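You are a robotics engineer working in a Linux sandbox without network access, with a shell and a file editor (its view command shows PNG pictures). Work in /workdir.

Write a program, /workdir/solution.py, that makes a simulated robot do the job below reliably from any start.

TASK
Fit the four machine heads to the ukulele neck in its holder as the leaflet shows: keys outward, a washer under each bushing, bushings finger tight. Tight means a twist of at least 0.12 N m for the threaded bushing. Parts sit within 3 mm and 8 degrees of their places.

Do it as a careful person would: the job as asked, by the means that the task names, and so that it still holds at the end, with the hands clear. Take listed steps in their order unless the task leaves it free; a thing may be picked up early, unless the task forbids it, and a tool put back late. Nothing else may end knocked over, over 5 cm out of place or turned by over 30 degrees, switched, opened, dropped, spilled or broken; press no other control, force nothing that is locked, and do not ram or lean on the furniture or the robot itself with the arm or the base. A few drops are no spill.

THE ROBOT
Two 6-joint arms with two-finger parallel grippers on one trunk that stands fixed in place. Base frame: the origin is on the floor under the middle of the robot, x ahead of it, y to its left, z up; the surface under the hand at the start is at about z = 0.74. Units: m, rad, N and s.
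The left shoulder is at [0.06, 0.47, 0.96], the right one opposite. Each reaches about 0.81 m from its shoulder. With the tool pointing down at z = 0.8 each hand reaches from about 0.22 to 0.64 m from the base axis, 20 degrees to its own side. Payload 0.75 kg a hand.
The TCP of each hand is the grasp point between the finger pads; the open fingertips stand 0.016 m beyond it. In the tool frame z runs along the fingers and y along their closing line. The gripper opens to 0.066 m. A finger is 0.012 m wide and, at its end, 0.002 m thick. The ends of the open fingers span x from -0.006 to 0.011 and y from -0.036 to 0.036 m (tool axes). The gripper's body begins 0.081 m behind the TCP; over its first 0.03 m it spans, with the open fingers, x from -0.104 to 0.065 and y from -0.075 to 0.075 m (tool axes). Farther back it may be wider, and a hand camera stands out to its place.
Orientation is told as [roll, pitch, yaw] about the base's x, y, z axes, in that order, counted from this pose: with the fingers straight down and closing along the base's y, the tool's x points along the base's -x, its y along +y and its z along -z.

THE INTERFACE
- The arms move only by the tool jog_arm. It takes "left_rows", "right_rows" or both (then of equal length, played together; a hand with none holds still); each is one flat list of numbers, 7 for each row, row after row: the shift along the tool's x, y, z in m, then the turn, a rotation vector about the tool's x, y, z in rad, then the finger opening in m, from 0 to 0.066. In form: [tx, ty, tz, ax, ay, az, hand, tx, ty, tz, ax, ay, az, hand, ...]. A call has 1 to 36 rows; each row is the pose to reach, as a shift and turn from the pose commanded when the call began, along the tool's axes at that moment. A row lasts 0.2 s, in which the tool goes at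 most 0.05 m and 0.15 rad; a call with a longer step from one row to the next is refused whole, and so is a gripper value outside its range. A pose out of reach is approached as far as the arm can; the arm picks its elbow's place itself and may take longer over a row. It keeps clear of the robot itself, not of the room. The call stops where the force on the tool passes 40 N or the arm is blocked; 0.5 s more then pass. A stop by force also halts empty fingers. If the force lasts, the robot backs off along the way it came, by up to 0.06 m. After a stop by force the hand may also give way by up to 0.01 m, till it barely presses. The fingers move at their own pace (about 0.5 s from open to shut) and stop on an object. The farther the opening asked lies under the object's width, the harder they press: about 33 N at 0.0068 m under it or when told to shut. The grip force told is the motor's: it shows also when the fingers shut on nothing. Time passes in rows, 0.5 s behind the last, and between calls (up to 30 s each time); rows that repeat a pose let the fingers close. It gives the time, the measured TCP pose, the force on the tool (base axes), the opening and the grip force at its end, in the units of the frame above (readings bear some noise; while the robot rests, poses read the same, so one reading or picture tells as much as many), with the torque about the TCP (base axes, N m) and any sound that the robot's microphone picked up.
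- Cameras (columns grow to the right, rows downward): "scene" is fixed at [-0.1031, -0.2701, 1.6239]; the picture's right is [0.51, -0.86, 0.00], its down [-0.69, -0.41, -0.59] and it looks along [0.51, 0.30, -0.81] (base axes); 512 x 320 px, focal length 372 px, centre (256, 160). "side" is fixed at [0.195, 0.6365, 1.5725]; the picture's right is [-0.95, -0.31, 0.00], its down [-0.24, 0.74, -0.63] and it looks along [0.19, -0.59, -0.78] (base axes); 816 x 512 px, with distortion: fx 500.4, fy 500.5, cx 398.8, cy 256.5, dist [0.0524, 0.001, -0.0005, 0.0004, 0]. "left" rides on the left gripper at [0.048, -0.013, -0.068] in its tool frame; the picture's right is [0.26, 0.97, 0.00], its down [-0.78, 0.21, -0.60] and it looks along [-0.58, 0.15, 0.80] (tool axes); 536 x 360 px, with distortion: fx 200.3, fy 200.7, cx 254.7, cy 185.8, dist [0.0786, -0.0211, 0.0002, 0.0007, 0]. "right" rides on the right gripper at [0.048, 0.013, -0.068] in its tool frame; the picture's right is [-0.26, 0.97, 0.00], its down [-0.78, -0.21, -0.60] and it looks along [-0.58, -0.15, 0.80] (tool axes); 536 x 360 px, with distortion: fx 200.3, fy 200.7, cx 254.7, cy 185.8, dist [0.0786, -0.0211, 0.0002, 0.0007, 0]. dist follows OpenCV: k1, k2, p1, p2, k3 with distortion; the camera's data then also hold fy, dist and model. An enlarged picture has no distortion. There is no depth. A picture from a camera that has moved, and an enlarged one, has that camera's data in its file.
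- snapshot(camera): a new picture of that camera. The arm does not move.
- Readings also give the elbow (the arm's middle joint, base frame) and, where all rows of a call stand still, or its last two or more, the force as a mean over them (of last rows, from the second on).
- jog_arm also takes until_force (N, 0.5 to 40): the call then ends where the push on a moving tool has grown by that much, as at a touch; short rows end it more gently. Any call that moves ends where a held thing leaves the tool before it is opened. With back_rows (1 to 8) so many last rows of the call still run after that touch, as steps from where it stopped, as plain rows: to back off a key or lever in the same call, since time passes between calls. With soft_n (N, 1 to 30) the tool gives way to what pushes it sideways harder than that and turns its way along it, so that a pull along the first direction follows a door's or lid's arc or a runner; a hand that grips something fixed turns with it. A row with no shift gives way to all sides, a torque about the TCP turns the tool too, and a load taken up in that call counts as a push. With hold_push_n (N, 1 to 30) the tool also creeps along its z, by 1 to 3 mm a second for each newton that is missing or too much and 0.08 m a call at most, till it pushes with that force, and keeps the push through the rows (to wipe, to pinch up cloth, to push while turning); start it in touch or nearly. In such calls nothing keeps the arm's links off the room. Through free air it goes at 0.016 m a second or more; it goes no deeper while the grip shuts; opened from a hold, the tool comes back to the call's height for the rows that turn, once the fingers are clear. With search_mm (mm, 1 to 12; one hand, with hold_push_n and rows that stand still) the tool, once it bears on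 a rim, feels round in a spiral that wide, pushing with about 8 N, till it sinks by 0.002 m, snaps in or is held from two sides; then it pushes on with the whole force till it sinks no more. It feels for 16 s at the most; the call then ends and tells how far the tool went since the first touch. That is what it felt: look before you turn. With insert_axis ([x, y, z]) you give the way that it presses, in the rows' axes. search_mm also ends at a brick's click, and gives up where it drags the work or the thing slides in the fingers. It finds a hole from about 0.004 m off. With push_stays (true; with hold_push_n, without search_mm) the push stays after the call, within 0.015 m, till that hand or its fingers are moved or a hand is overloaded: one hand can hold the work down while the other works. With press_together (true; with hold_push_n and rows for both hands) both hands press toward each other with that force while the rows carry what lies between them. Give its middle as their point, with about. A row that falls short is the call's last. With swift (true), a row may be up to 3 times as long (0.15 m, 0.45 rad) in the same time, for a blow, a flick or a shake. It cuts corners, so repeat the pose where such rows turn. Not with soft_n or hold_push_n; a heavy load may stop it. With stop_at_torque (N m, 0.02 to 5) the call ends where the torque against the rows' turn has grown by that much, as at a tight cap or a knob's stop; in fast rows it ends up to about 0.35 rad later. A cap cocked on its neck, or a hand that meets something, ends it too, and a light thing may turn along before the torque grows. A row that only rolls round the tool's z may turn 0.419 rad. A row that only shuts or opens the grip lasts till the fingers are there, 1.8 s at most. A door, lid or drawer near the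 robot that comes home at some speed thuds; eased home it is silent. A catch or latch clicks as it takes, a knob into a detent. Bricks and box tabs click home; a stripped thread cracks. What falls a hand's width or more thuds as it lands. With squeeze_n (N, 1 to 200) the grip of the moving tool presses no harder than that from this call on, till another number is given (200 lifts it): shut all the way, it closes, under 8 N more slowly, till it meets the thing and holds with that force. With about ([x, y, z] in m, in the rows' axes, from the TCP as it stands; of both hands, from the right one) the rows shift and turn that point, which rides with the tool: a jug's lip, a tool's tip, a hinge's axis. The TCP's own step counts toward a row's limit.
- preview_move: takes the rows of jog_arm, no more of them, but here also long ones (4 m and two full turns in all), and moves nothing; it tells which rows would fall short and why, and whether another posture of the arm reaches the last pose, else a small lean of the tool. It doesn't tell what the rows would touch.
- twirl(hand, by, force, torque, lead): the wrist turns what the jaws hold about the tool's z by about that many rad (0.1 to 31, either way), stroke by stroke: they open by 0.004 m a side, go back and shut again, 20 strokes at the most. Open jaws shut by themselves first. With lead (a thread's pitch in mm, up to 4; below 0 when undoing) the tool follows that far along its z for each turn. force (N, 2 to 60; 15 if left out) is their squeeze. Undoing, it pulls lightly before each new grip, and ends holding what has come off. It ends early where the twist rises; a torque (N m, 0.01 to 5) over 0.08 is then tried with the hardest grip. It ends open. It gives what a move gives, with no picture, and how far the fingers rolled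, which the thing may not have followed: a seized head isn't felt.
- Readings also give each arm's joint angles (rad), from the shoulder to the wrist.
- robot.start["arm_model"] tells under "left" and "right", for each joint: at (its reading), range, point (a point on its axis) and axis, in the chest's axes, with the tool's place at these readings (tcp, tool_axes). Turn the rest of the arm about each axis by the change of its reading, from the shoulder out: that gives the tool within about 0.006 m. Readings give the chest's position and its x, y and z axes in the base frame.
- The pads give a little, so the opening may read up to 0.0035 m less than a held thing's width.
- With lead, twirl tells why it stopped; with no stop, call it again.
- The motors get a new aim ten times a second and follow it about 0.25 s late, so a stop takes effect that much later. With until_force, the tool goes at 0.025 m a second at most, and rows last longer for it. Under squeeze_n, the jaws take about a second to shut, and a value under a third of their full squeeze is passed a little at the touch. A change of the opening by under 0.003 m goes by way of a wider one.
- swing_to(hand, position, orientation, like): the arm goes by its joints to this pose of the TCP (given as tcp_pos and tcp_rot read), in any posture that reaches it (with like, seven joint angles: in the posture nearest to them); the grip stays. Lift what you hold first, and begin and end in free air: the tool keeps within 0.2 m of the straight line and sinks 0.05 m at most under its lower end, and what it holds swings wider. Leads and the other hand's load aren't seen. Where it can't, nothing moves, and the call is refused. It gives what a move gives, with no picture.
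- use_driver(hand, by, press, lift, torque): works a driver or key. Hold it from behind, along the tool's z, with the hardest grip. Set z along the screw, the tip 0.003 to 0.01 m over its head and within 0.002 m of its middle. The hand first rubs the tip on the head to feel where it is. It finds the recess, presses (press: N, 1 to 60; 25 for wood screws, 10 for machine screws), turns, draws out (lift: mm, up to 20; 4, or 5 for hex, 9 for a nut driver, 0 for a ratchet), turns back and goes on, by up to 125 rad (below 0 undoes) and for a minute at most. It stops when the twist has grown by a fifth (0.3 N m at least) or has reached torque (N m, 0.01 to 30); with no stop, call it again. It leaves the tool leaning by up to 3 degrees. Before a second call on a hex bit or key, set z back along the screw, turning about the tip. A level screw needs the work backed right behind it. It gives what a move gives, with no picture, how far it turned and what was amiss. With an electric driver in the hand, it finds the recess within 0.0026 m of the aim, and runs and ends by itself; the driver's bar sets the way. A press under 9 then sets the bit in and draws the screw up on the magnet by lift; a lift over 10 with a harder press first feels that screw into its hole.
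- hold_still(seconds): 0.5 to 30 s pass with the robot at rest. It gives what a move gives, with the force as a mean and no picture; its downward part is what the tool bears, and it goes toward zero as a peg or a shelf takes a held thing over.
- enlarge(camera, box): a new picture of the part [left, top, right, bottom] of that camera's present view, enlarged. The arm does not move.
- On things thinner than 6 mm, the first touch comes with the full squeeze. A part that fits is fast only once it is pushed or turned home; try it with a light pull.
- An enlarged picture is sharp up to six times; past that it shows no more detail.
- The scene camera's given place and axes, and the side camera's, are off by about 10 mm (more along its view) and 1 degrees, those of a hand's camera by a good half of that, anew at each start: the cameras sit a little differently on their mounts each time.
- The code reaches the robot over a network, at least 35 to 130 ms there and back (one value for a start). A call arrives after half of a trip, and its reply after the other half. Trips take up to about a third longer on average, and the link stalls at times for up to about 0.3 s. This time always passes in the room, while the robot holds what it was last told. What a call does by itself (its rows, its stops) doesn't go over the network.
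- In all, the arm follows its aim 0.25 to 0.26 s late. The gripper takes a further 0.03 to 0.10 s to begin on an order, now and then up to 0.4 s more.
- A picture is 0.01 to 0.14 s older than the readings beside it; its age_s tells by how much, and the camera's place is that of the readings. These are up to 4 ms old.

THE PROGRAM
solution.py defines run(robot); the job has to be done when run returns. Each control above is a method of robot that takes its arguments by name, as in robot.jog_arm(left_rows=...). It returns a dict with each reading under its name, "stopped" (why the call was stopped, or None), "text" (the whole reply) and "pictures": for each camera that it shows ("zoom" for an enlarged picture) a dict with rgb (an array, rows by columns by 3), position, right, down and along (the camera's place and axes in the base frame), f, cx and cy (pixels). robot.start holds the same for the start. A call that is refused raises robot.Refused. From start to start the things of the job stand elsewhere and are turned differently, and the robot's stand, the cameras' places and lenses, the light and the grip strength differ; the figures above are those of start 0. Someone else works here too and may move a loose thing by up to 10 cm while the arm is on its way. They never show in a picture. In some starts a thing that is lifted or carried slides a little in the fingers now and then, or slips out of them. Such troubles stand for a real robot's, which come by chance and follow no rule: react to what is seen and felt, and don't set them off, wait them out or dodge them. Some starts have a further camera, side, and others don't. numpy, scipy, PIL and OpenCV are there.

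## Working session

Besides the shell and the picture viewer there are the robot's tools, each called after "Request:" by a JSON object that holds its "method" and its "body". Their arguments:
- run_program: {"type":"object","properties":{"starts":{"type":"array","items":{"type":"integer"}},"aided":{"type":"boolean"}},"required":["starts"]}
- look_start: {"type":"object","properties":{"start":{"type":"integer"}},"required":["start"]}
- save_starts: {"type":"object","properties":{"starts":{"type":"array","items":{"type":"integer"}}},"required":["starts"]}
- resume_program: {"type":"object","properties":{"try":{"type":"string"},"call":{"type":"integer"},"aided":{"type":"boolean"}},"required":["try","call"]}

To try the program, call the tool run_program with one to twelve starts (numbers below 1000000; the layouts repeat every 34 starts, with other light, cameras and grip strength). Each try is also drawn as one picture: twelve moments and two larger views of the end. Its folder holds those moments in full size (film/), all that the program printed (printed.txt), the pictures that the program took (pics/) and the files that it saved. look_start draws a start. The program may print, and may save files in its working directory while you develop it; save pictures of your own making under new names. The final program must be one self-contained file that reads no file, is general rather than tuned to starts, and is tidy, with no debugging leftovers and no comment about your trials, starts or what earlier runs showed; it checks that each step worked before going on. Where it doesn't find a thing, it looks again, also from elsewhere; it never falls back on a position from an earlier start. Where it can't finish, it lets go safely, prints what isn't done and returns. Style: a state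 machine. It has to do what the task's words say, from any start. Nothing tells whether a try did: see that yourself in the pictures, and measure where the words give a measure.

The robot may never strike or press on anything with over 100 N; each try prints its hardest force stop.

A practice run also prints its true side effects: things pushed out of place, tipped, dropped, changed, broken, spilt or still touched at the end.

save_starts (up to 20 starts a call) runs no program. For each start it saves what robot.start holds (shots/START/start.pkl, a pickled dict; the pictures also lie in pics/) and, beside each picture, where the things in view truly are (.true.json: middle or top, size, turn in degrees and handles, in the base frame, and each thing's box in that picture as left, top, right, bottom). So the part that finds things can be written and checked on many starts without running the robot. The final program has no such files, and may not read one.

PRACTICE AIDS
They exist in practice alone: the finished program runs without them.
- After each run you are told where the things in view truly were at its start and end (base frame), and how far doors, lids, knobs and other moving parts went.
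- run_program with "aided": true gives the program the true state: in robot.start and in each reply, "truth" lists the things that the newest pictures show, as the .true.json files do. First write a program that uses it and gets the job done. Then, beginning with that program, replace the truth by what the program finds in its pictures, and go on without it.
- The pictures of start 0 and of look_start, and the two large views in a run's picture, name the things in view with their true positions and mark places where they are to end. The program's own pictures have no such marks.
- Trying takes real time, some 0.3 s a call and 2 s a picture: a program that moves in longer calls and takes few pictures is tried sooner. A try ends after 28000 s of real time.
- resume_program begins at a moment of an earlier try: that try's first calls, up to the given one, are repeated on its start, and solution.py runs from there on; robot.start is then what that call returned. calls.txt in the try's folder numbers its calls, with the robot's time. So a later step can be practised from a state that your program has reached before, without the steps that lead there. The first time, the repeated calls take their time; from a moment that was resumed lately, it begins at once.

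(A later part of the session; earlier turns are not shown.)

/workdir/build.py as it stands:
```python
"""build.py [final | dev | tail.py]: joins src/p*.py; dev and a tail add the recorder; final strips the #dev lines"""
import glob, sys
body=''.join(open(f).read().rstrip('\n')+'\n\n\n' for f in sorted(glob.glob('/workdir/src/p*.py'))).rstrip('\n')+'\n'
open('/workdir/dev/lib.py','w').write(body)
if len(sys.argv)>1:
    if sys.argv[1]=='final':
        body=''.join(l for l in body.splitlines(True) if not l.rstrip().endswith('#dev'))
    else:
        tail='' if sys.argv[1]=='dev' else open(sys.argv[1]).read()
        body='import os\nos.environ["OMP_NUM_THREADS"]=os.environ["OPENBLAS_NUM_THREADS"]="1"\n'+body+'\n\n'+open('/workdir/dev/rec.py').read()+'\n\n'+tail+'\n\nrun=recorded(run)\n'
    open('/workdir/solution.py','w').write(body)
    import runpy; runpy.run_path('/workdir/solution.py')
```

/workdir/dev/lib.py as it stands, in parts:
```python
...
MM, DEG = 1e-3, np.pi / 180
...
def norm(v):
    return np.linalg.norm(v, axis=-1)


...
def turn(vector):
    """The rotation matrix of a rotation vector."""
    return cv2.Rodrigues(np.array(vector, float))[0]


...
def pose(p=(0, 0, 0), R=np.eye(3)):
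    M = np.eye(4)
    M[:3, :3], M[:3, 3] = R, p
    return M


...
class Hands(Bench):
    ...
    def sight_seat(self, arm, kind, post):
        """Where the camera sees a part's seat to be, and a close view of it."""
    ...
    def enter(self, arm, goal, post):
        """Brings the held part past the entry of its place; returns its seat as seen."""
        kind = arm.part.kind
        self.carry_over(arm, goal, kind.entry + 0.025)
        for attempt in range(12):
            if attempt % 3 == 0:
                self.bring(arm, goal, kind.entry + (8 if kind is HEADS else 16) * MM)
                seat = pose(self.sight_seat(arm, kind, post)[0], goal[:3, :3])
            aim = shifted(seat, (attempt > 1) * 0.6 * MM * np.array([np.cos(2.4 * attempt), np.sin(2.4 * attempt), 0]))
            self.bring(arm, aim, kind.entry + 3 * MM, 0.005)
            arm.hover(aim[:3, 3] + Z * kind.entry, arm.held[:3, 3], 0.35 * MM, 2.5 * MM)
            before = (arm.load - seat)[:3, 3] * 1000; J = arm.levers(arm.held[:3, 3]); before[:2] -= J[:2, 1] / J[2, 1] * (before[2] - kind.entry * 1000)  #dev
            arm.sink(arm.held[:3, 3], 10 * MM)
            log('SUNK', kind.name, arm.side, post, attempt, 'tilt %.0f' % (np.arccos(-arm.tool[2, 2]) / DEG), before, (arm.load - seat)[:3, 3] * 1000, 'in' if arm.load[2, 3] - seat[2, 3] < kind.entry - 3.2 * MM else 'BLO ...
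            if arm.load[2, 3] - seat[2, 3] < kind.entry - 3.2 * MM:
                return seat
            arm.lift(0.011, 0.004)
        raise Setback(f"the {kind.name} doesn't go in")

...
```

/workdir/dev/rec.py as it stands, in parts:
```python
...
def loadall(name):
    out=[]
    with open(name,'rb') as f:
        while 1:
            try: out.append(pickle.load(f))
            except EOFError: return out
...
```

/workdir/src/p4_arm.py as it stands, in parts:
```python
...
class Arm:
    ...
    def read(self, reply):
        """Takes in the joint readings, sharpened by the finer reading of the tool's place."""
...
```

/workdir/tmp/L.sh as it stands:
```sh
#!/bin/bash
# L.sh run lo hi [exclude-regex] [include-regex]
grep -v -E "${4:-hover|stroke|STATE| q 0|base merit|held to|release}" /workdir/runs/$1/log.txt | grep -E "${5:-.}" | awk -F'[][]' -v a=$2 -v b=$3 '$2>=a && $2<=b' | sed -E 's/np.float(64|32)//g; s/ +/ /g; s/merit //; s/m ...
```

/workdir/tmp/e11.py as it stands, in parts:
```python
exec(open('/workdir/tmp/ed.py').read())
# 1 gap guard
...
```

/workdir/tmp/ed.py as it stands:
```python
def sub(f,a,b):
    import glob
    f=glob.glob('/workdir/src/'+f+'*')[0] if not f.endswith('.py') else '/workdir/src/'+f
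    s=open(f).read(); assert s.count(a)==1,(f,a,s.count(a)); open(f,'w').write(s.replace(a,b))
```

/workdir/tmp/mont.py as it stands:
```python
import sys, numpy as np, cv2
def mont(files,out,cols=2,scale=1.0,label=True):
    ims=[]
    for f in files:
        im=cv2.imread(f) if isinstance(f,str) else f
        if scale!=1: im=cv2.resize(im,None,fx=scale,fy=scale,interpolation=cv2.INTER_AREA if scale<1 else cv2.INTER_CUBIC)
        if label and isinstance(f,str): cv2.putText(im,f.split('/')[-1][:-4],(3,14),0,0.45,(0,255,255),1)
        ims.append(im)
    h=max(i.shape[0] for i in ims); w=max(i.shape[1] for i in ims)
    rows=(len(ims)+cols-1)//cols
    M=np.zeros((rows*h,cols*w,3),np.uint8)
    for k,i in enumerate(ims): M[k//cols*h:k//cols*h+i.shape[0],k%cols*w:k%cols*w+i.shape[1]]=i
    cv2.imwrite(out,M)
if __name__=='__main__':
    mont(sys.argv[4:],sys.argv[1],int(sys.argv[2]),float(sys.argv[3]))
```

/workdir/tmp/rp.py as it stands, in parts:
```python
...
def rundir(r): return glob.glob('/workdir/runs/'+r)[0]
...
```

```bash
cd /workdir && python3 - <<'EOF'
exec(open('/workdir/tmp/ed.py').read())
sub('p8','''                seat = pose(self.sight_seat(arm, kind, post)[0], goal[:3, :3])
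''','''                spin = turn(Z * (0, 0, 2.5, -2.5)[attempt // 3] * DEG)
                seat = pose(self.sight_seat(arm, kind, post)[0], spin @ goal[:3, :3])
''')
EOF
grep -n -E '\*\*|STOCK|SETBACK' tmp/fake5.txt | cut -c1-420 | head -8; grep -B4 -A2 -E 'HIT' tmp/fake2.txt | cut -c1-170 | head -20;  grep -B3 -A1 -E '\*\*' tmp/fake13.txt | cut -c1-170 | head -40
```

```text
49:[61] STOCK [('washer board', [390, -200, 749], 0, 0.8), ('neck', [393, 142, 754], 0, 0.8), ('machine head', [535, -98, 765], 0, 0.8), ('bushing', [512, -160, 747], 0, 0.8), ('bushing', [298, -220, 747], 0, 0.8), ('washer', [365, -133, 759], 0, 0.8), ('washer', [365, -178, 759], 0, 0.8), ('washer', [365, -223, 759], 0, 0.8), ('washer', [365, -268, 759], 0, 0.8), ('machine head', [570, -268, 765], 0, 0.8), ('machine
103:[114] ** slid
235:[247] ** slid
289:[303] ** scattered washer [652.87  99.78 740.8 ] 0.0
290:[303] SETBACK slipped out
330:[350] STOCK [('washer board', [390, -200, 749], 0, 0.8), ('bushing', [298, -220, 747], 0, 0.8), ('bushing', [512, -160, 747], 0, 0.8), ('washer', [365, -223, 759], 0, 0.8), ('bushing', [625, -217, 747], 0, 0.8), ('bushing', [678, -144, 747], 0, 0.8), ('washer', [653, 100, 741], 0, 0.8)]
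375:[395] SETBACK no washer can be taken to its place
413:[439] STOCK [('washer board', [390, -200, 749], 0, 0.8), ('bushing', [298, -220, 747], 0, 0.8), ('bushing', [512, -160, 747], 0, 0.8), ('bushing', [625, -217, 747], 0, 0.8), ('bushing', [678, -144, 747], 0, 0.8), ('washer', [653, 100, 741], 0, 0.8)]
[154] examine washer merit 0.80 len 167 lean 0 [ 247.05 -186.1   758.79] [-0.12  0.11 -0.04] mm [0. 0. 0.] deg 
[155]   hover [-1.   -1.08 -0.  ]
[156]   hover [-0.99 -1.07 -0.  ]
[157]   hover [-0.49 -0.53 -0.01]
[159] ** HIT right -5.937345742560329 [ 0.25 -0.19  0.77]
[159] ** HIT right -5.937345742560329 [ 0.25 -0.19  0.77]
[159] gap 0.02 [0.71 2.1  2.4 ] mm [-0.6  -0.06  0.22] deg
[161] inhand washer merit 0.80 0.02 [1.46 1.62 0.08] mm [-0.  0.  0.] deg
[119] STATE CHOOSE time 150.00000000000003 cpu 145
[119] PLAN machine head left post 3 cost 0.3 held to [440.21  44.57 758.  ] lean 0
[119] STATE PLACE time 150.00000000000003 cpu 145
[120] ** slid
[122] inhand machine head merit 0.80 0.008900000000000002 [10.68 -3.74  2.44] mm [ -7.09 -19.48   0.  ] deg
--
[182] STATE CHOOSE time 221.8000000000001 cpu 148
[182] PLAN washer right post 0 cost 0.9 held to [485.85  -9.73 788.  ] lean 0
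[182] STATE PLACE time 221.8000000000001 cpu 149
[183] ** scattered washer [536.09 -77.9  740.8 ] 8.537736462515939e-07
[183] SETBACK slipped out
--
[315]   hover [-0.71 -0.51  0.  ]
[316]   hover [-0.71 -0.51  0.  ]
[317]   hover [-0.52 -0.37  0.04]
[318] ** HIT right -1.745322634725821 [ 0.53 -0.08  0.75]
[318] ** HIT right -3.424370554038103 [ 0.53 -0.08  0.75]
[318] ** HIT right -5.101787859188689 [ 0.53 -0.08  0.75]
[318] ** HIT right -5.101789702562032 [ 0.53 -0.08  0.75]
[318] ** HIT right -5.101789702946724 [ 0.53 -0.08  0.75]
[319] ** HIT right -5.076349220351939 [ 0.53 -0.08  0.75]
[319] ** slid
[319] ** HIT right -5.076349220351939 [ 0.53 -0.08  0.75]
[319] gap 0.02 [-1.66 -0.69  2.16] mm [ 0.18 -0.35  0.03] deg
```

```bash
cd /workdir && python3 build.py dev && rm -rf src_ctx11 && cp -r src src_ctx11
```

```text
(no output)
```

Request:
{"method": "run_program", "body": {"starts": [151,143,155,136,139,147]}}

```text
start 151: the program ran to its end; ended at 3263 s after 1805 calls; force stops 0; side effects: wn bush3 on the floor; picture: runs/037_start151/film.png
truly, at the start (base frame, m): machine head middle [0.496, -0.059, 0.765], turned 126.0 degrees; machine head middle [0.617, -0.064, 0.765], turned -58.0 degrees; machine head middle [0.462, -0.164, 0.765], turned -64.0 degrees; machine head middle [0.595, -0.147, 0.765], turned 112.0 degrees; bass ukulele neck middle [0.347, 0.258, 0.754], turned -87.0 degrees; washer middle [0.315, -0.083, 0.759], turned -90.0 degrees; washer middle [0.315, -0.128, 0.759], turned -90.0 degrees; washer middle [0.315, -0.173, 0.759], turned -90.0 degrees; washer middle [0.315, -0.218, 0.759], turned -90.0 degrees; threaded bushing middle [0.545, -0.231, 0.747], turned -118.0 degrees; threaded bushing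 middle [0.423, -0.058, 0.747], turned -137.0 degrees; threaded bushing middle [0.471, -0.253, 0.747], turned -77.0 degrees; threaded bushing middle [0.425, -0.213, 0.747], turned 115.0 degrees; washer board middle [0.34, -0.15, 0.749], turned -90.0 degrees
truly, at the end (base frame, m): machine head middle [0.465, 0.043, 0.783], turned 88.0 degrees; machine head middle [0.545, 0.043, 0.783], turned -92.0 degrees; machine head middle [0.545, 0.096, 0.783], turned -92.0 degrees; machine head middle [0.465, 0.097, 0.783], turned 90.0 degrees; bass ukulele neck middle [0.506, 0.225, 0.788], turned -90.0 degrees; washer middle [0.528, 0.043, 0.789], turned -131.0 degrees; washer middle [0.528, 0.097, 0.789], turned -99.0 degrees; washer middle [0.483, 0.097, 0.789], turned 149.0 degrees; washer middle [0.482, 0.043, 0.789], turned -26.0 degrees; threaded bushing middle [0.528, 0.097, 0.789], turned 27.0 degrees; threaded bushing middle [0.528, 0.043, 0.789], turned -151.0 degrees; threaded bushing middle [0.482, 0.043, 0.789], turned -121.0 degrees; threaded bushing middle [0.503, 0.811, 0.009], turned 160.0 degrees; control knob middle [0.33, 0.55, 0.758], turned -90.0 degrees; control knob middle [0.4, 0.55, 0.758], turned -90.0 degrees; switch tip middle [0.33, 0.62, 0.759], turned -90.0 degrees
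Pick: the washer doesn't lie as it seemed to.
Place: stopped in row 16 (left hand): the held thing left the tool; the commanded pose is now the measured one.
Choose: no bushing was found.
Choose: no bushing was found.
Choose: no bushing was found.
Choose: no bushing was found.
Choose: no bushing was found.
Not done - bushing: 1 not fitted.

start 143: the program ran to its end; ended at 2285 s after 1314 calls; force stops 0; side effects: none; picture: runs/037_start143/film.png
truly, at the start (base frame, m): machine head middle [0.438, -0.044, 0.765], turned -106.0 degrees; machine head middle [0.616, -0.132, 0.765], turned 129.0 degrees; machine head middle [0.393, 0.011, 0.765], turned -94.0 degrees; machine head middle [0.477, -0.139, 0.765], turned -64.0 degrees; bass ukulele neck middle [0.285, 0.326, 0.754], turned -93.0 degrees; washer middle [0.24, -0.033, 0.759], turned -82.0 degrees; washer middle [0.246, -0.078, 0.759], turned -82.0 degrees; washer middle [0.252, -0.122, 0.759], turned -82.0 degrees; washer middle [0.259, -0.167, 0.759], turned -82.0 degrees; threaded bushing middle [0.364, 0.19, 0.747], turned 7.0 degrees; threaded bushing middle [0.304, 0.038, 0.747], turned -93.0 degrees; threaded bushing middle [0.495, 0.005, 0.747], turned 174.0 degrees; threaded bushing middle [0.414, -0.097, 0.747], turned -65.0 degrees; washer board middle [0.274, -0.096, 0.749], turned -82.0 degrees
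truly, at the end (base frame, m): machine head middle [0.415, 0.093, 0.783], turned 88.0 degrees; machine head middle [0.415, 0.147, 0.783], turned 89.0 degrees; machine head middle [0.495, 0.092, 0.783], turned -92.0 degrees; machine head middle [0.495, 0.147, 0.783], turned -91.0 degrees; bass ukulele neck middle [0.456, 0.275, 0.788], turned -90.0 degrees; washer middle [0.478, 0.093, 0.789], turned 22.0 degrees; washer middle [0.432, 0.093, 0.789], turned -120.0 degrees; washer middle [0.432, 0.147, 0.789], turned -131.0 degrees; washer middle [0.478, 0.147, 0.789], turned 91.0 degrees; threaded bushing middle [0.432, 0.093, 0.789], turned -31.0 degrees; threaded bushing middle [0.478, 0.093, 0.789], turned -93.0 degrees; threaded bushing middle [0.478, 0.147, 0.789], turned 147.0 degrees; threaded bushing middle [0.432, 0.147, 0.789], turned 26.0 degrees; control knob middle [0.28, 0.6, 0.758], turned -90.0 degrees; control knob middle [0.35, 0.6, 0.758], turned -90.0 degrees; knob board middle [0.315, 0.635, 0.748], turned -90.0 degrees
Pick: the machine head is no longer there.
Done: all parts are fitted and the bushings are tight.

start 155: the program ran to its end; ended at 568 s after 378 calls; force stops 0; side effects: none; picture: runs/037_start155/film.png
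truly, at the start (base frame, m): machine head middle [0.583, -0.198, 0.765], turned -77.0 degrees; machine head middle [0.42, -0.089, 0.765], turned 107.0 degrees; machine head middle [0.507, -0.125, 0.765], turned -100.0 degrees; machine head middle [0.436, -0.223, 0.765], turned 107.0 degrees; bass ukulele neck middle [0.321, 0.203, 0.754], turned -94.0 degrees; washer middle [0.28, -0.101, 0.759], turned -89.0 degrees; washer middle [0.281, -0.146, 0.759], turned -89.0 degrees; washer middle [0.282, -0.191, 0.759], turned -89.0 degrees; washer middle [0.283, -0.236, 0.759], turned -89.0 degrees; threaded bushing middle [0.609, -0.15, 0.747], turned 79.0 degrees; threaded bushing middle [0.603, -0.029, 0.747], turned -59.0 degrees; threaded bushing middle [0.622, 0.028, 0.747], turned -152.0 degrees; threaded bushing middle [0.406, -0.035, 0.747], turned 168.0 degrees; washer board middle [0.306, -0.168, 0.749], turned -89.0 degrees
truly, at the end (base frame, m): machine head middle [0.545, 0.043, 0.783], turned -90.0 degrees; machine head middle [0.465, 0.043, 0.783], turned 90.0 degrees; machine head middle [0.545, 0.097, 0.783], turned -90.0 degrees; machine head middle [0.465, 0.097, 0.783], turned 90.0 degrees; bass ukulele neck middle [0.505, 0.225, 0.788], turned -90.0 degrees; washer middle [0.28, -0.101, 0.759], turned -89.0 degrees; washer middle [0.281, -0.146, 0.759], turned -89.0 degrees; washer middle [0.282, -0.191, 0.759], turned -89.0 degrees; washer middle [0.283, -0.236, 0.759], turned -89.0 degrees; threaded bushing middle [0.609, -0.15, 0.747], turned 79.0 degrees; threaded bushing middle [0.603, -0.029, 0.747], turned -59.0 degrees; threaded bushing middle [0.404, 0.278, 0.747], turned 0.0 degrees; threaded bushing middle [0.406, -0.035, 0.747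], turned 168.0 degrees; control knob middle [0.33, 0.55, 0.758], turned -90.0 degrees; control knob middle [0.4, 0.55, 0.758], turned -90.0 degrees; knob board middle [0.365, 0.585, 0.748], turned -90.0 degrees
Place: the neck doesn't sit right.
Place: stopped in row 3 (left hand): the held thing left the tool; the commanded pose is now the measured one.
Inspect: the machine head's place isn't seen.
Inspect: the machine head's place isn't seen.
Inspect: the machine head's place isn't seen.
Inspect: the machine head's place isn't seen.
Inspect: the machine head's place isn't seen.
Inspect: the machine head's place isn't seen.
Not done - neck: 1 not fitted; washer: 4 not fitted; bushing: 4 not fitted.

start 136: the program ran to its end; ended at 2283 s after 1211 calls; force stops 0; side effects: none; picture: runs/037_start136/film.png
truly, at the start (base frame, m): machine head middle [0.552, -0.104, 0.765], turned -102.0 degrees; machine head middle [0.383, 0.256, 0.765], turned 158.0 degrees; machine head middle [0.485, -0.185, 0.765], turned -84.0 degrees; machine head middle [0.467, -0.115, 0.765], turned -118.0 degrees; bass ukulele neck middle [0.294, 0.169, 0.754], turned -89.0 degrees; washer middle [0.265, -0.133, 0.759], turned -90.0 degrees; washer middle [0.265, -0.178, 0.759], turned -90.0 degrees; washer middle [0.265, -0.223, 0.759], turned -90.0 degrees; washer middle [0.265, -0.268, 0.759], turned -90.0 degrees; threaded bushing middle [0.534, -0.233, 0.747], turned 40.0 degrees; threaded bushing middle [0.553, -0.181, 0.747], turned 40.0 degrees; threaded bushing middle [0.208, -0.115, 0.747], turned -159.0 degrees; threaded bushing middle [0.382, -0.086, 0.747], turned -115.0 degrees; washer board middle [0.29, -0.2, 0.749], turned -90.0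 degrees; leaflet middle [0.705, 0.165, 0.873], turned -105.0 degrees
truly, at the end (base frame, m): machine head middle [0.495, -0.008, 0.783], turned -92.0 degrees; machine head middle [0.495, 0.046, 0.783], turned -92.0 degrees; machine head middle [0.415, -0.007, 0.783], turned 88.0 degrees; machine head middle [0.415, 0.047, 0.783], turned 88.0 degrees; bass ukulele neck middle [0.456, 0.175, 0.788], turned -90.0 degrees; washer middle [0.478, 0.047, 0.789], turned 159.0 degrees; washer middle [0.478, -0.007, 0.789], turned 167.0 degrees; washer middle [0.432, 0.047, 0.789], turned 179.0 degrees; washer middle [0.432, -0.007, 0.789], turned 166.0 degrees; threaded bushing middle [0.478, -0.007, 0.789], turned 56.0 degrees; threaded bushing middle [0.432, -0.007, 0.789], turned 23.0 degrees; threaded bushing middle [0.432, 0.047, 0.789], turned 56.0 degrees; threaded bushing middle [0.478, 0.047, 0.789], turned -104.0 degrees; control knob middle [0.35, 0.5, 0.758], turned -90.0 degrees; knob board middle [0.315, 0.535, 0.748], turned -90.0 degrees; soapbar pickup middle [0.48, 0.498, 0.751], turned -94.0 degrees
Pick: the bushing is no longer there.
Done: all parts are fitted and the bushings are tight.

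start 139: the program ran to its end; ended at 3197 s after 1700 calls; force stops 0; side effects: none; picture: runs/037_start139/film.png
truly, at the start (base frame, m): machine head middle [0.395, -0.065, 0.765], turned 102.0 degrees; machine head middle [0.56, -0.092, 0.765], turned 151.0 degrees; machine head middle [0.457, -0.135, 0.765], turned 111.0 degrees; machine head middle [0.419, -0.217, 0.765], turned 43.0 degrees; bass ukulele neck middle [0.267, 0.272, 0.754], turned -83.0 degrees; washer middle [0.265, -0.083, 0.759], turned -90.0 degrees; washer middle [0.265, -0.128, 0.759], turned -90.0 degrees; washer middle [0.265, -0.173, 0.759], turned -90.0 degrees; washer middle [0.265, -0.218, 0.759], turned -90.0 degrees; threaded bushing middle [0.391, -0.124, 0.749], turned -108.0 degrees; threaded bushing middle [0.503, -0.059, 0.747], turned -141.0 degrees; threaded bushing middle [0.211, -0.13, 0.747], turned -22.0 degrees; threaded bushing middle [0.498, -0.228, 0.747], turned 106.0 degrees; washer board middle [0.29, -0.15, 0.749], turned -90.0 degrees; leaflet middle [0.733, 0.086, 0.873], turned -98.0 degrees
truly, at the end (base frame, m): machine head middle [0.415, 0.044, 0.783], turned 88.0 degrees; machine head middle [0.415, 0.098, 0.783], turned 88.0 degrees; machine head middle [0.495, 0.096, 0.783], turned -92.0 degrees; machine head middle [0.495, 0.043, 0.783], turned -92.0 degrees; bass ukulele neck middle [0.456, 0.225, 0.788], turned -90.0 degrees; washer middle [0.478, 0.043, 0.789], turned -134.0 degrees; washer middle [0.432, 0.043, 0.789], turned 159.0 degrees; washer middle [0.432, 0.097, 0.789], turned 131.0 degrees; washer middle [0.478, 0.097, 0.789], turned 137.0 degrees; threaded bushing middle [0.432, 0.097, 0.789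], turned 49.0 degrees; threaded bushing middle [0.478, 0.043, 0.789], turned -128.0 degrees; threaded bushing middle [0.478, 0.097, 0.789], turned 178.0 degrees; threaded bushing middle [0.432, 0.043, 0.789], turned 55.0 degrees; control knob middle [0.28, 0.55, 0.758], turned -90.0 degrees; control knob middle [0.35, 0.55, 0.758], turned -90.0 degrees; knob board middle [0.315, 0.585, 0.748], turned -90.0 degrees
Place: stopped in row 13 (right hand): the held thing left the tool; the commanded pose is now the measured one.
Pick: the machine head is no longer there.
Pick: the bushing is no longer there.
Done: all parts are fitted and the bushings are tight.

start 147: the program ran to its end; ended at 2650 s after 1452 calls; force stops 0; side effects: none; picture: runs/037_start147/film.png
truly, at the start (base frame, m): machine head middle [0.417, -0.267, 0.765], turned -20.0 degrees; machine head middle [0.49, -0.139, 0.765], turned 98.0 degrees; machine head middle [0.407, -0.166, 0.765], turned -107.0 degrees; machine head middle [0.636, -0.236, 0.765], turned -57.0 degrees; bass ukulele neck middle [0.269, 0.135, 0.754], turned -101.0 degrees; washer middle [0.238, -0.154, 0.759], turned -90.0 degrees; washer middle [0.238, -0.199, 0.759], turned -90.0 degrees; washer middle [0.238, -0.244, 0.759], turned -90.0 degrees; washer middle [0.239, -0.289, 0.759], turned -90.0 degrees; threaded bushing middle [0.385, 0.245, 0.747], turned -122.0 degrees; threaded bushing middle [0.414, -0.093, 0.747], turned -102.0 degrees; threaded bushing middle [0.539, -0.082, 0.747], turned -55.0 degrees; threaded bushing middle [0.351, -0.226, 0.747], turned -152.0 degrees; washer board middle [0.263, -0.221, 0.749], turned -90.0 degrees; leaflet middle [0.718, 0.147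, 0.873], turned -89.0 degrees
truly, at the end (base frame, m): machine head middle [0.415, 0.048, 0.783], turned 88.0 degrees; machine head middle [0.415, -0.007, 0.783], turned 88.0 degrees; machine head middle [0.495, -0.008, 0.783], turned -92.0 degrees; machine head middle [0.495, 0.046, 0.783], turned -92.0 degrees; bass ukulele neck middle [0.455, 0.175, 0.788], turned -90.0 degrees; washer middle [0.478, 0.047, 0.789], turned 129.0 degrees; washer middle [0.478, -0.007, 0.789], turned 163.0 degrees; washer middle [0.432, -0.007, 0.789], turned 138.0 degrees; washer middle [0.432, 0.047, 0.789], turned 169.0 degrees; threaded bushing middle [0.478, 0.047, 0.789], turned -154.0 degrees; threaded bushing middle [0.478, -0.007, 0.789], turned 121.0 degrees; threaded bushing middle [0.432, 0.047, 0.789], turned -78.0 degrees; threaded bushing middle [0.432, -0.007, 0.789], turned 179.0 degrees; control knob middle [0.28, 0.5, 0.758], turned -90.0 degrees; control knob middle [0.35, 0.5, 0.758], turned -90.0 degrees; knob board middle [0.315, 0.535, 0.748], turned -90.0 degrees
Place: stopped in row 8 (left hand): the held thing left the tool; the commanded pose is now the measured one.
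Survey: the neck wasn't found.
Pick: the neck doesn't lie as it seemed to.
Tighten: stopped in row 7 (left hand): the held thing left the tool; the commanded pose is now the measured one.
Done: all parts are fitted and the bushings are tight.
```

```bash
cd /workdir; grep SETBACK runs/037_start151/log.txt | cut -c1-120; grep SETBACK runs/037_start155/log.txt | cut -c1-120; W=200 tmp/L.sh 037_start155 255 378 'hover|STATE' | head -70
```

```text
[287] SETBACK the washer doesn't lie as it seemed to
[1115] SETBACK stopped in row 16 (left hand): the held thing left the tool; the commanded pose is now the measured one
[1251] SETBACK no bushing was found
[1389] SETBACK no bushing was found
[1526] SETBACK no bushing was found
[1674] SETBACK no bushing was found
[1804] SETBACK no bushing was found
[341] SETBACK the neck doesn't sit right
[352] SETBACK stopped in row 3 (left hand): the held thing left the tool; the commanded pose is now the measured one
[357] SETBACK the machine head's place isn't seen
[361] SETBACK the machine head's place isn't seen
[365] SETBACK the machine head's place isn't seen
[369] SETBACK the machine head's place isn't seen
[373] SETBACK the machine head's place isn't seen
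[377] SETBACK the machine head's place isn't seen
[255] base 0.73 len 0.84 [-0.71 -0.34 0.39] mm [-0.45 0.47 -0.07] deg
[260] SUNK head left 3 0 tilt 13 [0.16 -0.08 8.5] [2.34 -0.06 4.44] BLOCKED
[276] SUNK head left 3 1 tilt 13 [0.29 0.25 8.59] [-0.82 0.79 0.14] in
[276] release [-0.82 0.79 0.14]
[279] base 0.72 len 1.11 [-0.35 -0.18 0.25] mm [-0.41 0.31 -0.19] deg
[279] fitted head 3 0.48 [-0.19 0.09 0.45] lean 0.2 yaw 1.0
[282] base 0.88 len 0.74 [0.06 0.13 0.51] mm [0.01 0.04 -0.01] deg
[282] fitted head 0 0.44 [-1.37 0.77 0.87] lean 0.5 yaw -1.7
[283] base 0.70 len 1.08 [-0. 0.15 0.47] mm [-0.04 0.1 0.01] deg
[283] fitted head 1 0.48 [-0.29 0.92 1.27] lean 0.4 yaw -0.2
[284] base 0.70 len 1.13 [-0. 0.2 0.34] mm [-0.05 0.04 0.02] deg
[284] fitted head 2 0.42 [-1.19 0.62 0.84] lean 0.0 yaw -0.1
[285] base 0.74 len 1.04 [-0.01 0.27 0.29] mm [-0.02 0.09 0.03] deg
[285] fitted head 3 0.45 [-0.31 0.21 0.17] lean 0.5 yaw 0.0
[285] PLAN neck left post 0 cost 0.4 from [321.63 203.62 754.35] lean 0 tilt 0 to [504.94 68.85 774.63] lean 0
[288] examine neck 0.93 len 1381 lean 0 [321.63 203.62 754.35] [0.33 -0.35 -1.25] mm [0.03 0.28 -0.11] deg 
[292] gap 0.0452 [0.16 -0.29 0.26] mm [0. 0.08 -0.63] deg
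[294] inhand neck 0.84 0.0452 [-0.13 0.33 0.08] mm [0.05 -0.08 0.08] deg
[294] PLAN neck left post 0 cost 0.3 held to [504.94 68.85 774.63] lean 0
[297] inhand neck 0.82 0.0452 [0.1 0.09 0.07] mm [0.07 -0.06 0.02] deg
[300] neck 0.56 holder 0.61 off [1.9 -1.86 43.64] mm [-1.04 -0.13 -0.13] deg from guess [1.09 -0.94 -0.25] mm [-0.59 -0.18 -0.3] deg
[305] neck 0.57 holder 0.58 off [-0.57 -0.69 39.57] mm [0.18 0.28 -0.18] deg from guess [-0.45 0.06 1.02] mm [0.01 0.12 0.17] deg
[318] neck 0.57 holder 0.58 off [0.59 -0.5 38.79] mm [-0.12 -0.23 -0.17] deg from guess [-0.02 -0.01 -0.04] mm [0. -0.03 -0.] deg
[320] neck 0.54 holder 0.61 off [1.6 0.74 29.43] mm [-0.11 -0.36 -0.] deg from guess [-0.09 0.11 0.42] mm [0.01 0.07 0.04] deg
[323] neck 0.54 holder 0.64 off [0.17 -0.24 12.13] mm [-0.39 -0.35 0.14] deg from guess [-0.23 0.15 -0.07] mm [-0.04 -0.12 -0.04] deg
[325] neck 0.53 holder 0.66 off [-0.01 0.07 12.13] mm [-0.28 -0.28 0.14] deg from guess [0.01 -0.02 -0.19] mm [0.02 0.06 -0.01] deg
[338] neck 0.54 holder 0.48 off [0.28 2.58 -0.46] mm [-0.37 -0.3 -0.03] deg from guess [-0.3 2.98 -1.85] mm [-0.05 -0.22 0.07] deg
[341] neck 0.54 holder 0.48 off [0.02 2.58 -1.78] mm [-0.86 0.1 -0.07] deg from guess [0.02 2.58 -1.78] mm [-0.86 0.1 -0.07] deg
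[341] SETBACK the neck doesn't sit right
[343] PLAN neck left post 0 cost 1.3 from [508.96 223.48 786.92] lean 1 tilt 5 to [504.94 68.85 774.63] lean 0
[347] examine neck 0.84 len 1329 lean 1 [508.96 223.48 786.92] [-0.06 -2.43 1.3] mm [0.29 0.01 0.17] deg 
[349] gap 0.0452 [0.68 0.04 0.97] mm [0.15 0.18 -0.03] deg
[351] inhand neck 0.79 0.0459 [-0.6 1.12 -18.54] mm [1.5 -0.23 0.16] deg
[351] PLAN neck left post 0 cost 1.0 held to [504.94 68.85 774.63] lean 0
[352] stopped: stopped in row 3 (left hand): the held thing left the tool; the commanded pose is now the measured one
[352] SETBACK stopped in row 3 (left hand): the held thing left the tool; the commanded pose is now the measured one
[357] base 0.24 len 0.69 [-0. -0.22 0.23] mm [-0.04 0.06 -0.03] deg
[357] SETBACK the head's place isn't seen
[361] base 0.30 len 0.68 [0.57 0.15 0.12] mm [0.18 0.14 0.13] deg
[361] SETBACK the head's place isn't seen
[365] base 0.26 len 0.71 [0.07 0.03 0.28] mm [0.06 0.07 -0.02] deg
[365] SETBACK the head's place isn't seen
[369] base 0.28 len 0.67 [0.34 -0.1 0.32] mm [0.04 0.1 0.01] deg
[369] SETBACK the head's place isn't seen
[373] base 0.25 len 0.75 [-0.77 0.04 1.16] mm [-0.27 -0.3 -0.21] deg
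[373] SETBACK the head's place isn't seen
[377] base 0.27 len 0.70 [0.41 0.34 0.18] mm [0.14 0.1 0.1] deg
[377] SETBACK the head's place isn't seen
[378] end; real 635 cpu 96
```

```bash
cd /workdir && ls runs/037_start155/ | grep -E 'v3[2-5]' ; cd runs/037_start155; python3 /workdir/tmp/mont.py /workdir/tmp/m.png 3 1.0 v325_neck.jpg v338_neck.jpg v341_neck.jpg v347_examine.jpg v351_inhand.jpg v357_base.jpg; sed -n '/^\[325\]/,/^\[353\]/p' log.txt | grep -v STATE | cut -c1-150 | head -40
```

```text
v320_neck.jpg
v323_neck.jpg
v325_neck.jpg
v338_neck.jpg
v341_neck.jpg
v347_examine.jpg
v351_inhand.jpg
v357_base.jpg
[325] neck 0.53 holder 0.66 off [-0.01  0.07 12.13] mm [-0.28 -0.28  0.14] deg from guess [ 0.01 -0.02 -0.19] mm [ 0.02  0.06 -0.01] deg
[325]   hover [-1.12  0.68  1.63]
[326]   hover [-1.14  0.91  0.79]
[327]   hover [-0.66  1.35  0.2 ]
[328]   hover [-0.14 -0.02  1.52]
[329]   hover [ 0.42 -0.39  1.53]
[330]   hover [ 0.61 -0.57 -1.53]
[331]   hover [ 0.6  -0.84 -0.98]
[332]   hover [ 0.68 -0.83 -0.97]
[333]   hover [ 0.62 -0.81 -0.84]
[334]   hover [ 0.42  0.31 -2.01]
[335]   hover [-0.76  0.59 -1.74]
[336]   hover [ 0.15 -0.22 -0.97]
[338] neck 0.54 holder 0.48 off [ 0.28  2.58 -0.46] mm [-0.37 -0.3  -0.03] deg from guess [-0.3   2.98 -1.85] mm [-0.05 -0.22  0.07] deg
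[341] neck 0.54 holder 0.48 off [ 0.02  2.58 -1.78] mm [-0.86  0.1  -0.07] deg from guess [ 0.02  2.58 -1.78] mm [-0.86  0.1  -0.07] deg
[341] SETBACK the neck doesn't sit right
[343] PLAN neck left post 0 cost 1.3 from [508.96 223.48 786.92] lean 1 tilt 5 to [504.94  68.85 774.63] lean 0
[347] examine neck merit 0.84 len 1329 lean 1 [508.96 223.48 786.92] [-0.06 -2.43  1.3 ] mm [0.29 0.01 0.17] deg 
[348]   hover [ 0.26  0.46 -0.52]
[349] gap 0.0452 [0.68 0.04 0.97] mm [ 0.15  0.18 -0.03] deg
[351] inhand neck merit 0.79 0.0459 [ -0.6    1.12 -18.54] mm [ 1.5  -0.23  0.16] deg
[351] PLAN neck left post 0 cost 1.0 held to [504.94  68.85 774.63] lean 0
[352] stopped: stopped in row 3 (left hand): the held thing left the tool; the commanded pose is now the measured one
[352] SETBACK stopped in row 3 (left hand): the held thing left the tool; the commanded pose is now the measured one
[357] base merit 0.24 len 0.69 [-0.   -0.22  0.23] mm [-0.04  0.06 -0.03] deg
[357] SETBACK the machine head's place isn't seen
[361] base merit 0.30 len 0.68 [0.57 0.15 0.12] mm [0.18 0.14 0.13] deg
[361] SETBACK the machine head's place isn't seen
[365] base merit 0.26 len 0.71 [0.07 0.03 0.28] mm [ 0.06  0.07 -0.02] deg
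[365] SETBACK the machine head's place isn't seen
[369] base merit 0.28 len 0.67 [ 0.34 -0.1   0.32] mm [0.04 0.1  0.01] deg
[369] SETBACK the machine head's place isn't seen
[373] base merit 0.25 len 0.75 [-0.77  0.04  1.16] mm [-0.27 -0.3  -0.21] deg
[373] SETBACK the machine head's place isn't seen
[377] base merit 0.27 len 0.70 [0.41 0.34 0.18] mm [0.14 0.1  0.1 ] deg
[377] SETBACK the machine head's place isn't seen
[378] end; real 635 cpu 96
```

View /workdir/tmp/m.png

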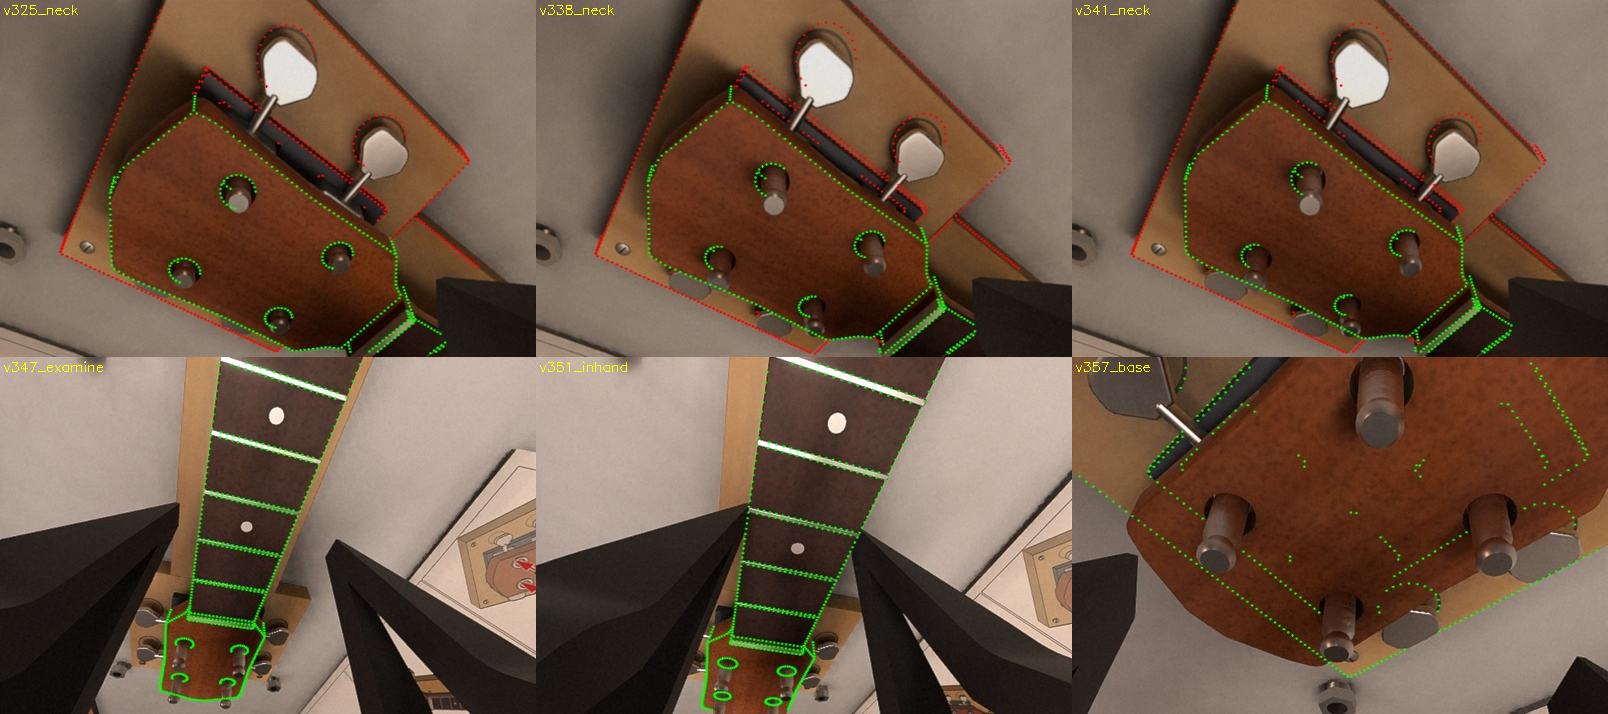

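```bash
cd /workdir && W=220 tmp/L.sh 037_start151 1095 1125 'hover|STATE' | head -30; grep -E '^ *(111[3-7])\b' runs/037_start151/calls.txt | cut -c1-300; cat > tmp/q.py <<'EOF'
exec(open('/workdir/tmp/rp.py').read())
import sys
for run,ns in (('037_start151',(1113,1114,1115,1116,1117)),):
    L=[None]+[c for c in loadall(rundir(run)+'/rec.pkl')[1:] if c[2] is not None]
    for n in ns:
        name,kw,r=L[n]
        if name=='jog_arm':
            side='left' if 'left_rows' in kw else 'right'
            rows=np.reshape(kw[side+'_rows'],(-1,7))
            print(n,side,len(rows),r[side+'_tcp_pos'],r[side+'_tcp_rot'],r[side+'_finger_gap'],r.get('sound'),r['stopped'], np.round(norm(np.diff(rows[:,:3],axis=0))*1000))
EOF
python3 tmp/q.py
```

```text
[1096] inhand bushing 0.80 0.0162 [0.23 0.02 0.54] mm [-0.48 0.09 -0.24] deg
[1096] PLAN bushing right post None cost 31.9 held to [279.72 53.24 754.23] lean 180
[1099] inhand bushing 0.73 0.0162 [-0.18 -0.7 1.2] mm [-1.1 0.54 0.15] deg
[1102] down [-0.44 0.12 0.03] mm [-0.2 -0.26 0.08] deg
[1104] PLAN bushing left post None cost 28.0 from [279.72 53.24 747.48] lean 180 tilt 50 to [306.34 117.39 749.24] lean 90
[1108] examine bushing 0.71 len 184 lean 180 [279.72 53.24 747.48] [-0.48 -0.86 0.8] mm [0.01 -0.04 0.22] deg [(180, 0.71), (180, 0.71)]
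[1112] gap 0.0184 [0.63 -0.16 0.39] mm [0.01 0.13 0.02] deg
[1114] inhand bushing 0.80 0.0184 [-0.12 0.38 0.73] mm [0.27 -0.33 -0.2] deg
[1114] PLAN bushing left post None cost 18.7 held to [316.34 187.39 749.24] lean 90
[1115] SOUND heard: thud
[1115] stopped: stopped in row 16 (left hand): the held thing left the tool; the commanded pose is now the measured one
[1115] SETBACK stopped in row 16 (left hand): the held thing left the tool; the commanded pose is now the measured one
[1120] base 0.66 len 0.20 [1.46 1.02 0.05] mm [0.37 -0.13 -0.12] deg
[1121] post 0.76 len 0.048 [-0.65 1.37 -0.02]
[1121] fitted bushing 0 0.81 [0.02 0.02 0.1] lean 0.5 yaw 0.4
[1122] base 0.52 len 0.31 [1.66 1.17 -0.33] mm [0.5 -0.17 -0.32] deg
[1123] post 0.69 len 0.048 [-0.5 0.98 -0.01]
[1123] fitted bushing 1 0.78 [-0.31 0.39 0.66] lean 0.3 yaw 0.0
[1124] base 0.51 len 0.48 [0.97 0.65 0.28] mm [0.06 -0.12 -0.23] deg
[1125] post 0.69 len 0.048 [-0.77 0.91 -0.01]
[1125] fitted bushing 2 0.85 [0.14 0.02 0.01] lean 0.5 yaw 0.0
1113 1930.0 s jog_arm
1114 1930.0 s enlarge
1115 1935.1 s jog_arm
1116 1936.3 s jog_arm
1117 1937.9 s jog_arm
1113 left 4 [0.287, 0.0637, 0.7882] [0.038, -0.916, -2.676] 0.0184 None None [7. 7. 0.]
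1115 left 25 [0.2985, 0.1407, 0.7903] [-0.297, 0.012, -2.349] 0.0 None stopped in row 16 (left hand): the held thing left the tool; the commanded pose is now the measured one [ 0.  9. 10. 10.  5.  5.  5.  5.  5.  5.  5.  6.  5.  5.  5.  5. 14.  5. 10. 10. 10.  0.  0.  0.]
1116 left 2 [0.2986, 0.1397, 0.7909] [-0.295, 0.005, -2.347] 0.032 None None [0.]
1117 left 5 [0.2987, 0.1389, 0.8128] [-0.295, -0.002, -2.342] 0.032 None None [6. 6. 6. 0.]
```

View /workdir/runs/037_start151/film.png

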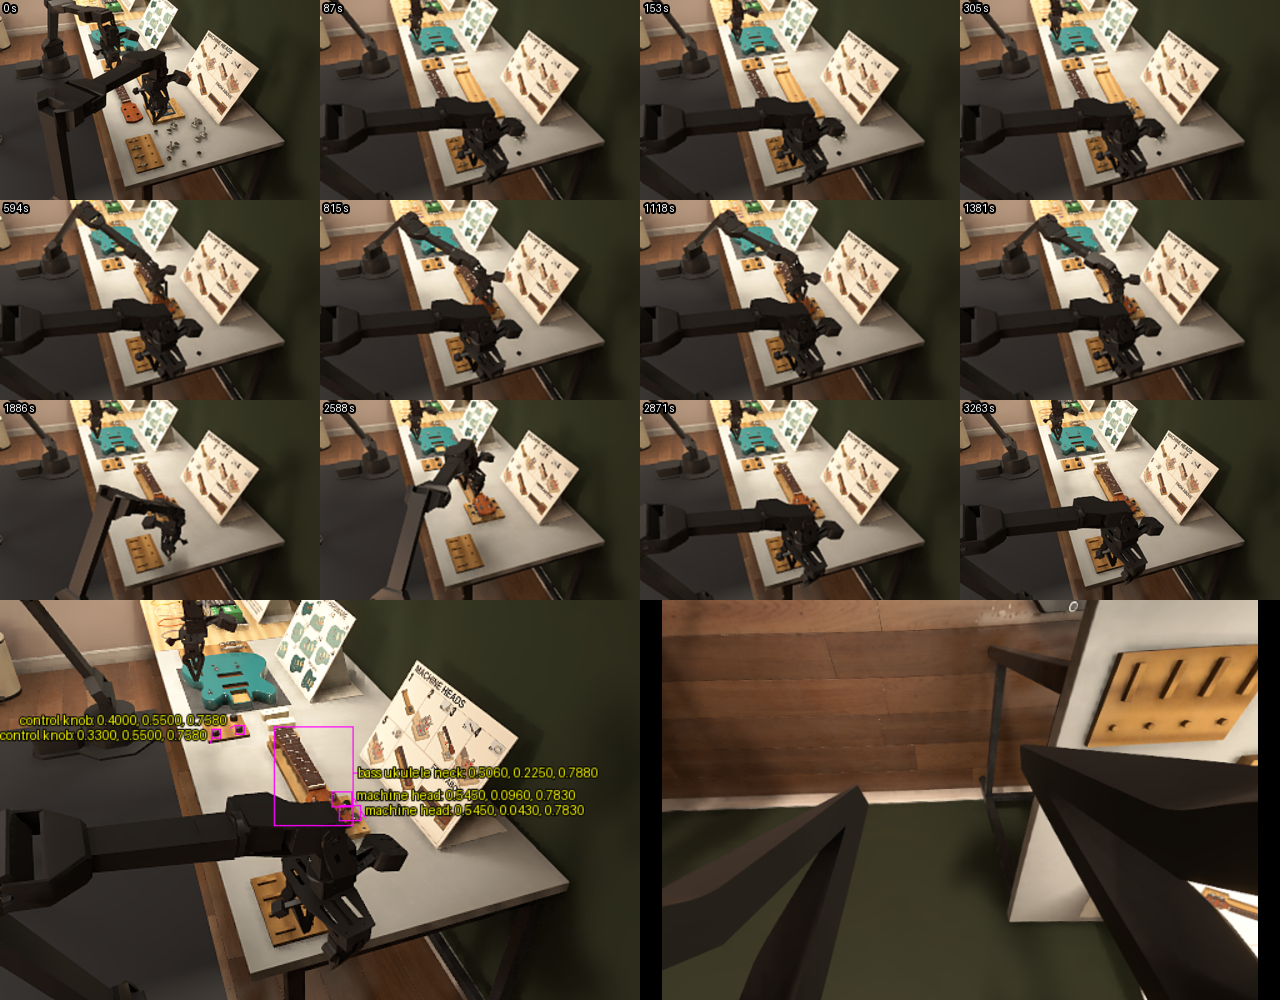

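```bash
cd /workdir && W=200 tmp/L.sh 037_start151 0 1115 'hover|STATE' 'PLAN bushing|gap 0.01[678]' | tail -22; echo; grep -h -B3 -E 'stopped: ' runs/03[3-7]_*/log.txt | grep -E 'PLAN|stopped|SOUND|inhand|gap|stroke' | cut -c1-140
```

```text
[461] PLAN bushing left post 0 cost 3.0 from [425.28 -63.74 747.47] lean 0 tilt 25 to [532.2 35.81 783.33] lean 0
[468] gap 0.0162 [1.11 0.58 -0.02] mm [0.07 0.93 -0.44] deg
[470] PLAN bushing left post 0 cost 1.6 held to [532.2 35.81 783.33] lean 0
[668] PLAN bushing right post 1 cost 3.8 from [470.72 -259.39 747.58] lean 0 tilt 25 to [486.21 36.67 783.33] lean 0
[677] gap 0.0162 [0.71 0.23 -0.22] mm [-0.14 0.17 -0.46] deg
[679] PLAN bushing right post 1 cost 2.7 held to [486.21 36.67 783.33] lean 0
[865] PLAN bushing right post None cost 5.1 from [546.01 -238.87 747.6] lean 0 tilt 5 to [279.72 53.24 740.73] lean 0
[874] gap 0.0162 [-0.27 0.87 -0.64] mm [-0.27 -0.19 -0.03] deg
[876] PLAN bushing right post None cost 5.0 held to [279.72 53.24 740.73] lean 0
[886] PLAN bushing left post 2 cost 0.9 from [279.72 53.24 747.48] lean 0 tilt 15 to [533.22 89.8 783.33] lean 0
[895] gap 0.0162 [0.37 0.4 0.68] mm [0.15 0.03 -0.28] deg
[897] PLAN bushing left post 2 cost 0.6 held to [533.22 89.8 783.33] lean 0
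[1087] PLAN bushing right post None cost 35.6 from [425.84 -219.37 747.53] lean 180 tilt 5 to [279.72 53.24 754.23] lean 180
[1094] gap 0.0162 [0.88 -0.1 0.07] mm [-0.16 0.14 -0.1] deg
[1096] PLAN bushing right post None cost 31.9 held to [279.72 53.24 754.23] lean 180
[1104] PLAN bushing left post None cost 28.0 from [279.72 53.24 747.48] lean 180 tilt 50 to [306.34 117.39 749.24] lean 90
[1112] gap 0.0184 [0.63 -0.16 0.39] mm [0.01 0.13 0.02] deg
[1114] PLAN bushing left post None cost 18.7 held to [316.34 187.39 749.24] lean 90

[137] gap 0.0086 [-0.64 -0.06  0.11] mm [ 0.16 -0.1  -0.23] deg
[139] inhand machine head merit 0.58 0.0086 [ 0.72  0.06 -0.88] mm [ 0.12 -1.24  0.22] deg
[140] stopped: stopped in row 12 (right hand): the held thing left the tool; the commanded pose is now the measured one
[513] PLAN machine head left post None cost 11.7 from [615.33  10.   764.98] lean 0 tilt 50 to [398.4  271.08 739.84] lean 0
[517] stopped: stopped in row 5 (left hand): the force on the tool passed its limit at 40 N (the readings are from after the stop); the comm
[129] PLAN bushing left post None cost 2.8 from [613.16  30.51 747.21] lean 0 tilt 37 KEEN
[132] stopped: stopped in row 24 (left hand): the force on the tool passed its limit at 40 N (the readings are from after the stop); the com
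[133] PLAN bushing left post None cost 2.9 from [613.16  30.51 747.21] lean 0 tilt 37 KEEN
[137] stopped: stopped in row 4 (left hand): the force on the tool passed its limit at 40 N (the readings are from after the stop); the comm
[146] stopped: stopped in row 4 (left hand): the force on the tool passed its limit at 40 N (the readings are from after the stop); the comm
[147] PLAN bushing left post None cost 2.5 from [614.2   30.91 747.65] lean 0 tilt 35 KEEN
[151] stopped: stopped in row 8 (left hand): the force on the tool passed its limit at 40 N (the readings are from after the stop); the comm
[152] PLAN bushing left post None cost 2.5 from [614.54  31.25 747.65] lean 0 tilt 35 KEEN
[156] stopped: stopped in row 6 (left hand): the force on the tool passed its limit at 40 N (the readings are from after the stop); the comm
[162] stopped: stopped in row 3 (left hand): the force on the tool passed its limit at 40 N (the readings are from after the stop); the comm
[163] PLAN bushing left post None cost 2.6 from [614.48  31.16 747.75] lean 0 tilt 35 KEEN
[167] stopped: stopped in row 8 (left hand): the force on the tool passed its limit at 40 N (the readings are from after the stop); the comm
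[545] gap 0.0192 [-0.94  0.69 -1.04] mm [-0.75 -0.54  0.13] deg
[546] stopped: stopped in row 4 (left hand): the held thing left the tool; the commanded pose is now the measured one
[165] PLAN machine head right post None cost 4.5 held to [241.6    7.29 740.8 ] lean 0
[166] stopped: stopped in row 13 (right hand): the held thing left the tool; the commanded pose is now the measured one
[229] PLAN neck left post 0 cost 0.5 held to [454.2   18.86 774.71] lean 0
[230] stopped: stopped in row 8 (left hand): the held thing left the tool; the commanded pose is now the measured one
[1010]   stroke gap 16.1 torque 0.1 [ 0.4  -0.83  2.55] 
[1011] stopped: stopped in row 7 (left hand): the held thing left the tool; the commanded pose is now the measured one
[1114] PLAN bushing left post None cost 18.7 held to [316.34 187.39 749.24] lean 90
[1115] SOUND heard: thud
[1115] stopped: stopped in row 16 (left hand): the held thing left the tool; the commanded pose is now the measured one
[351] PLAN neck left post 0 cost 1.0 held to [504.94  68.85 774.63] lean 0
[352] stopped: stopped in row 3 (left hand): the held thing left the tool; the commanded pose is now the measured one
```

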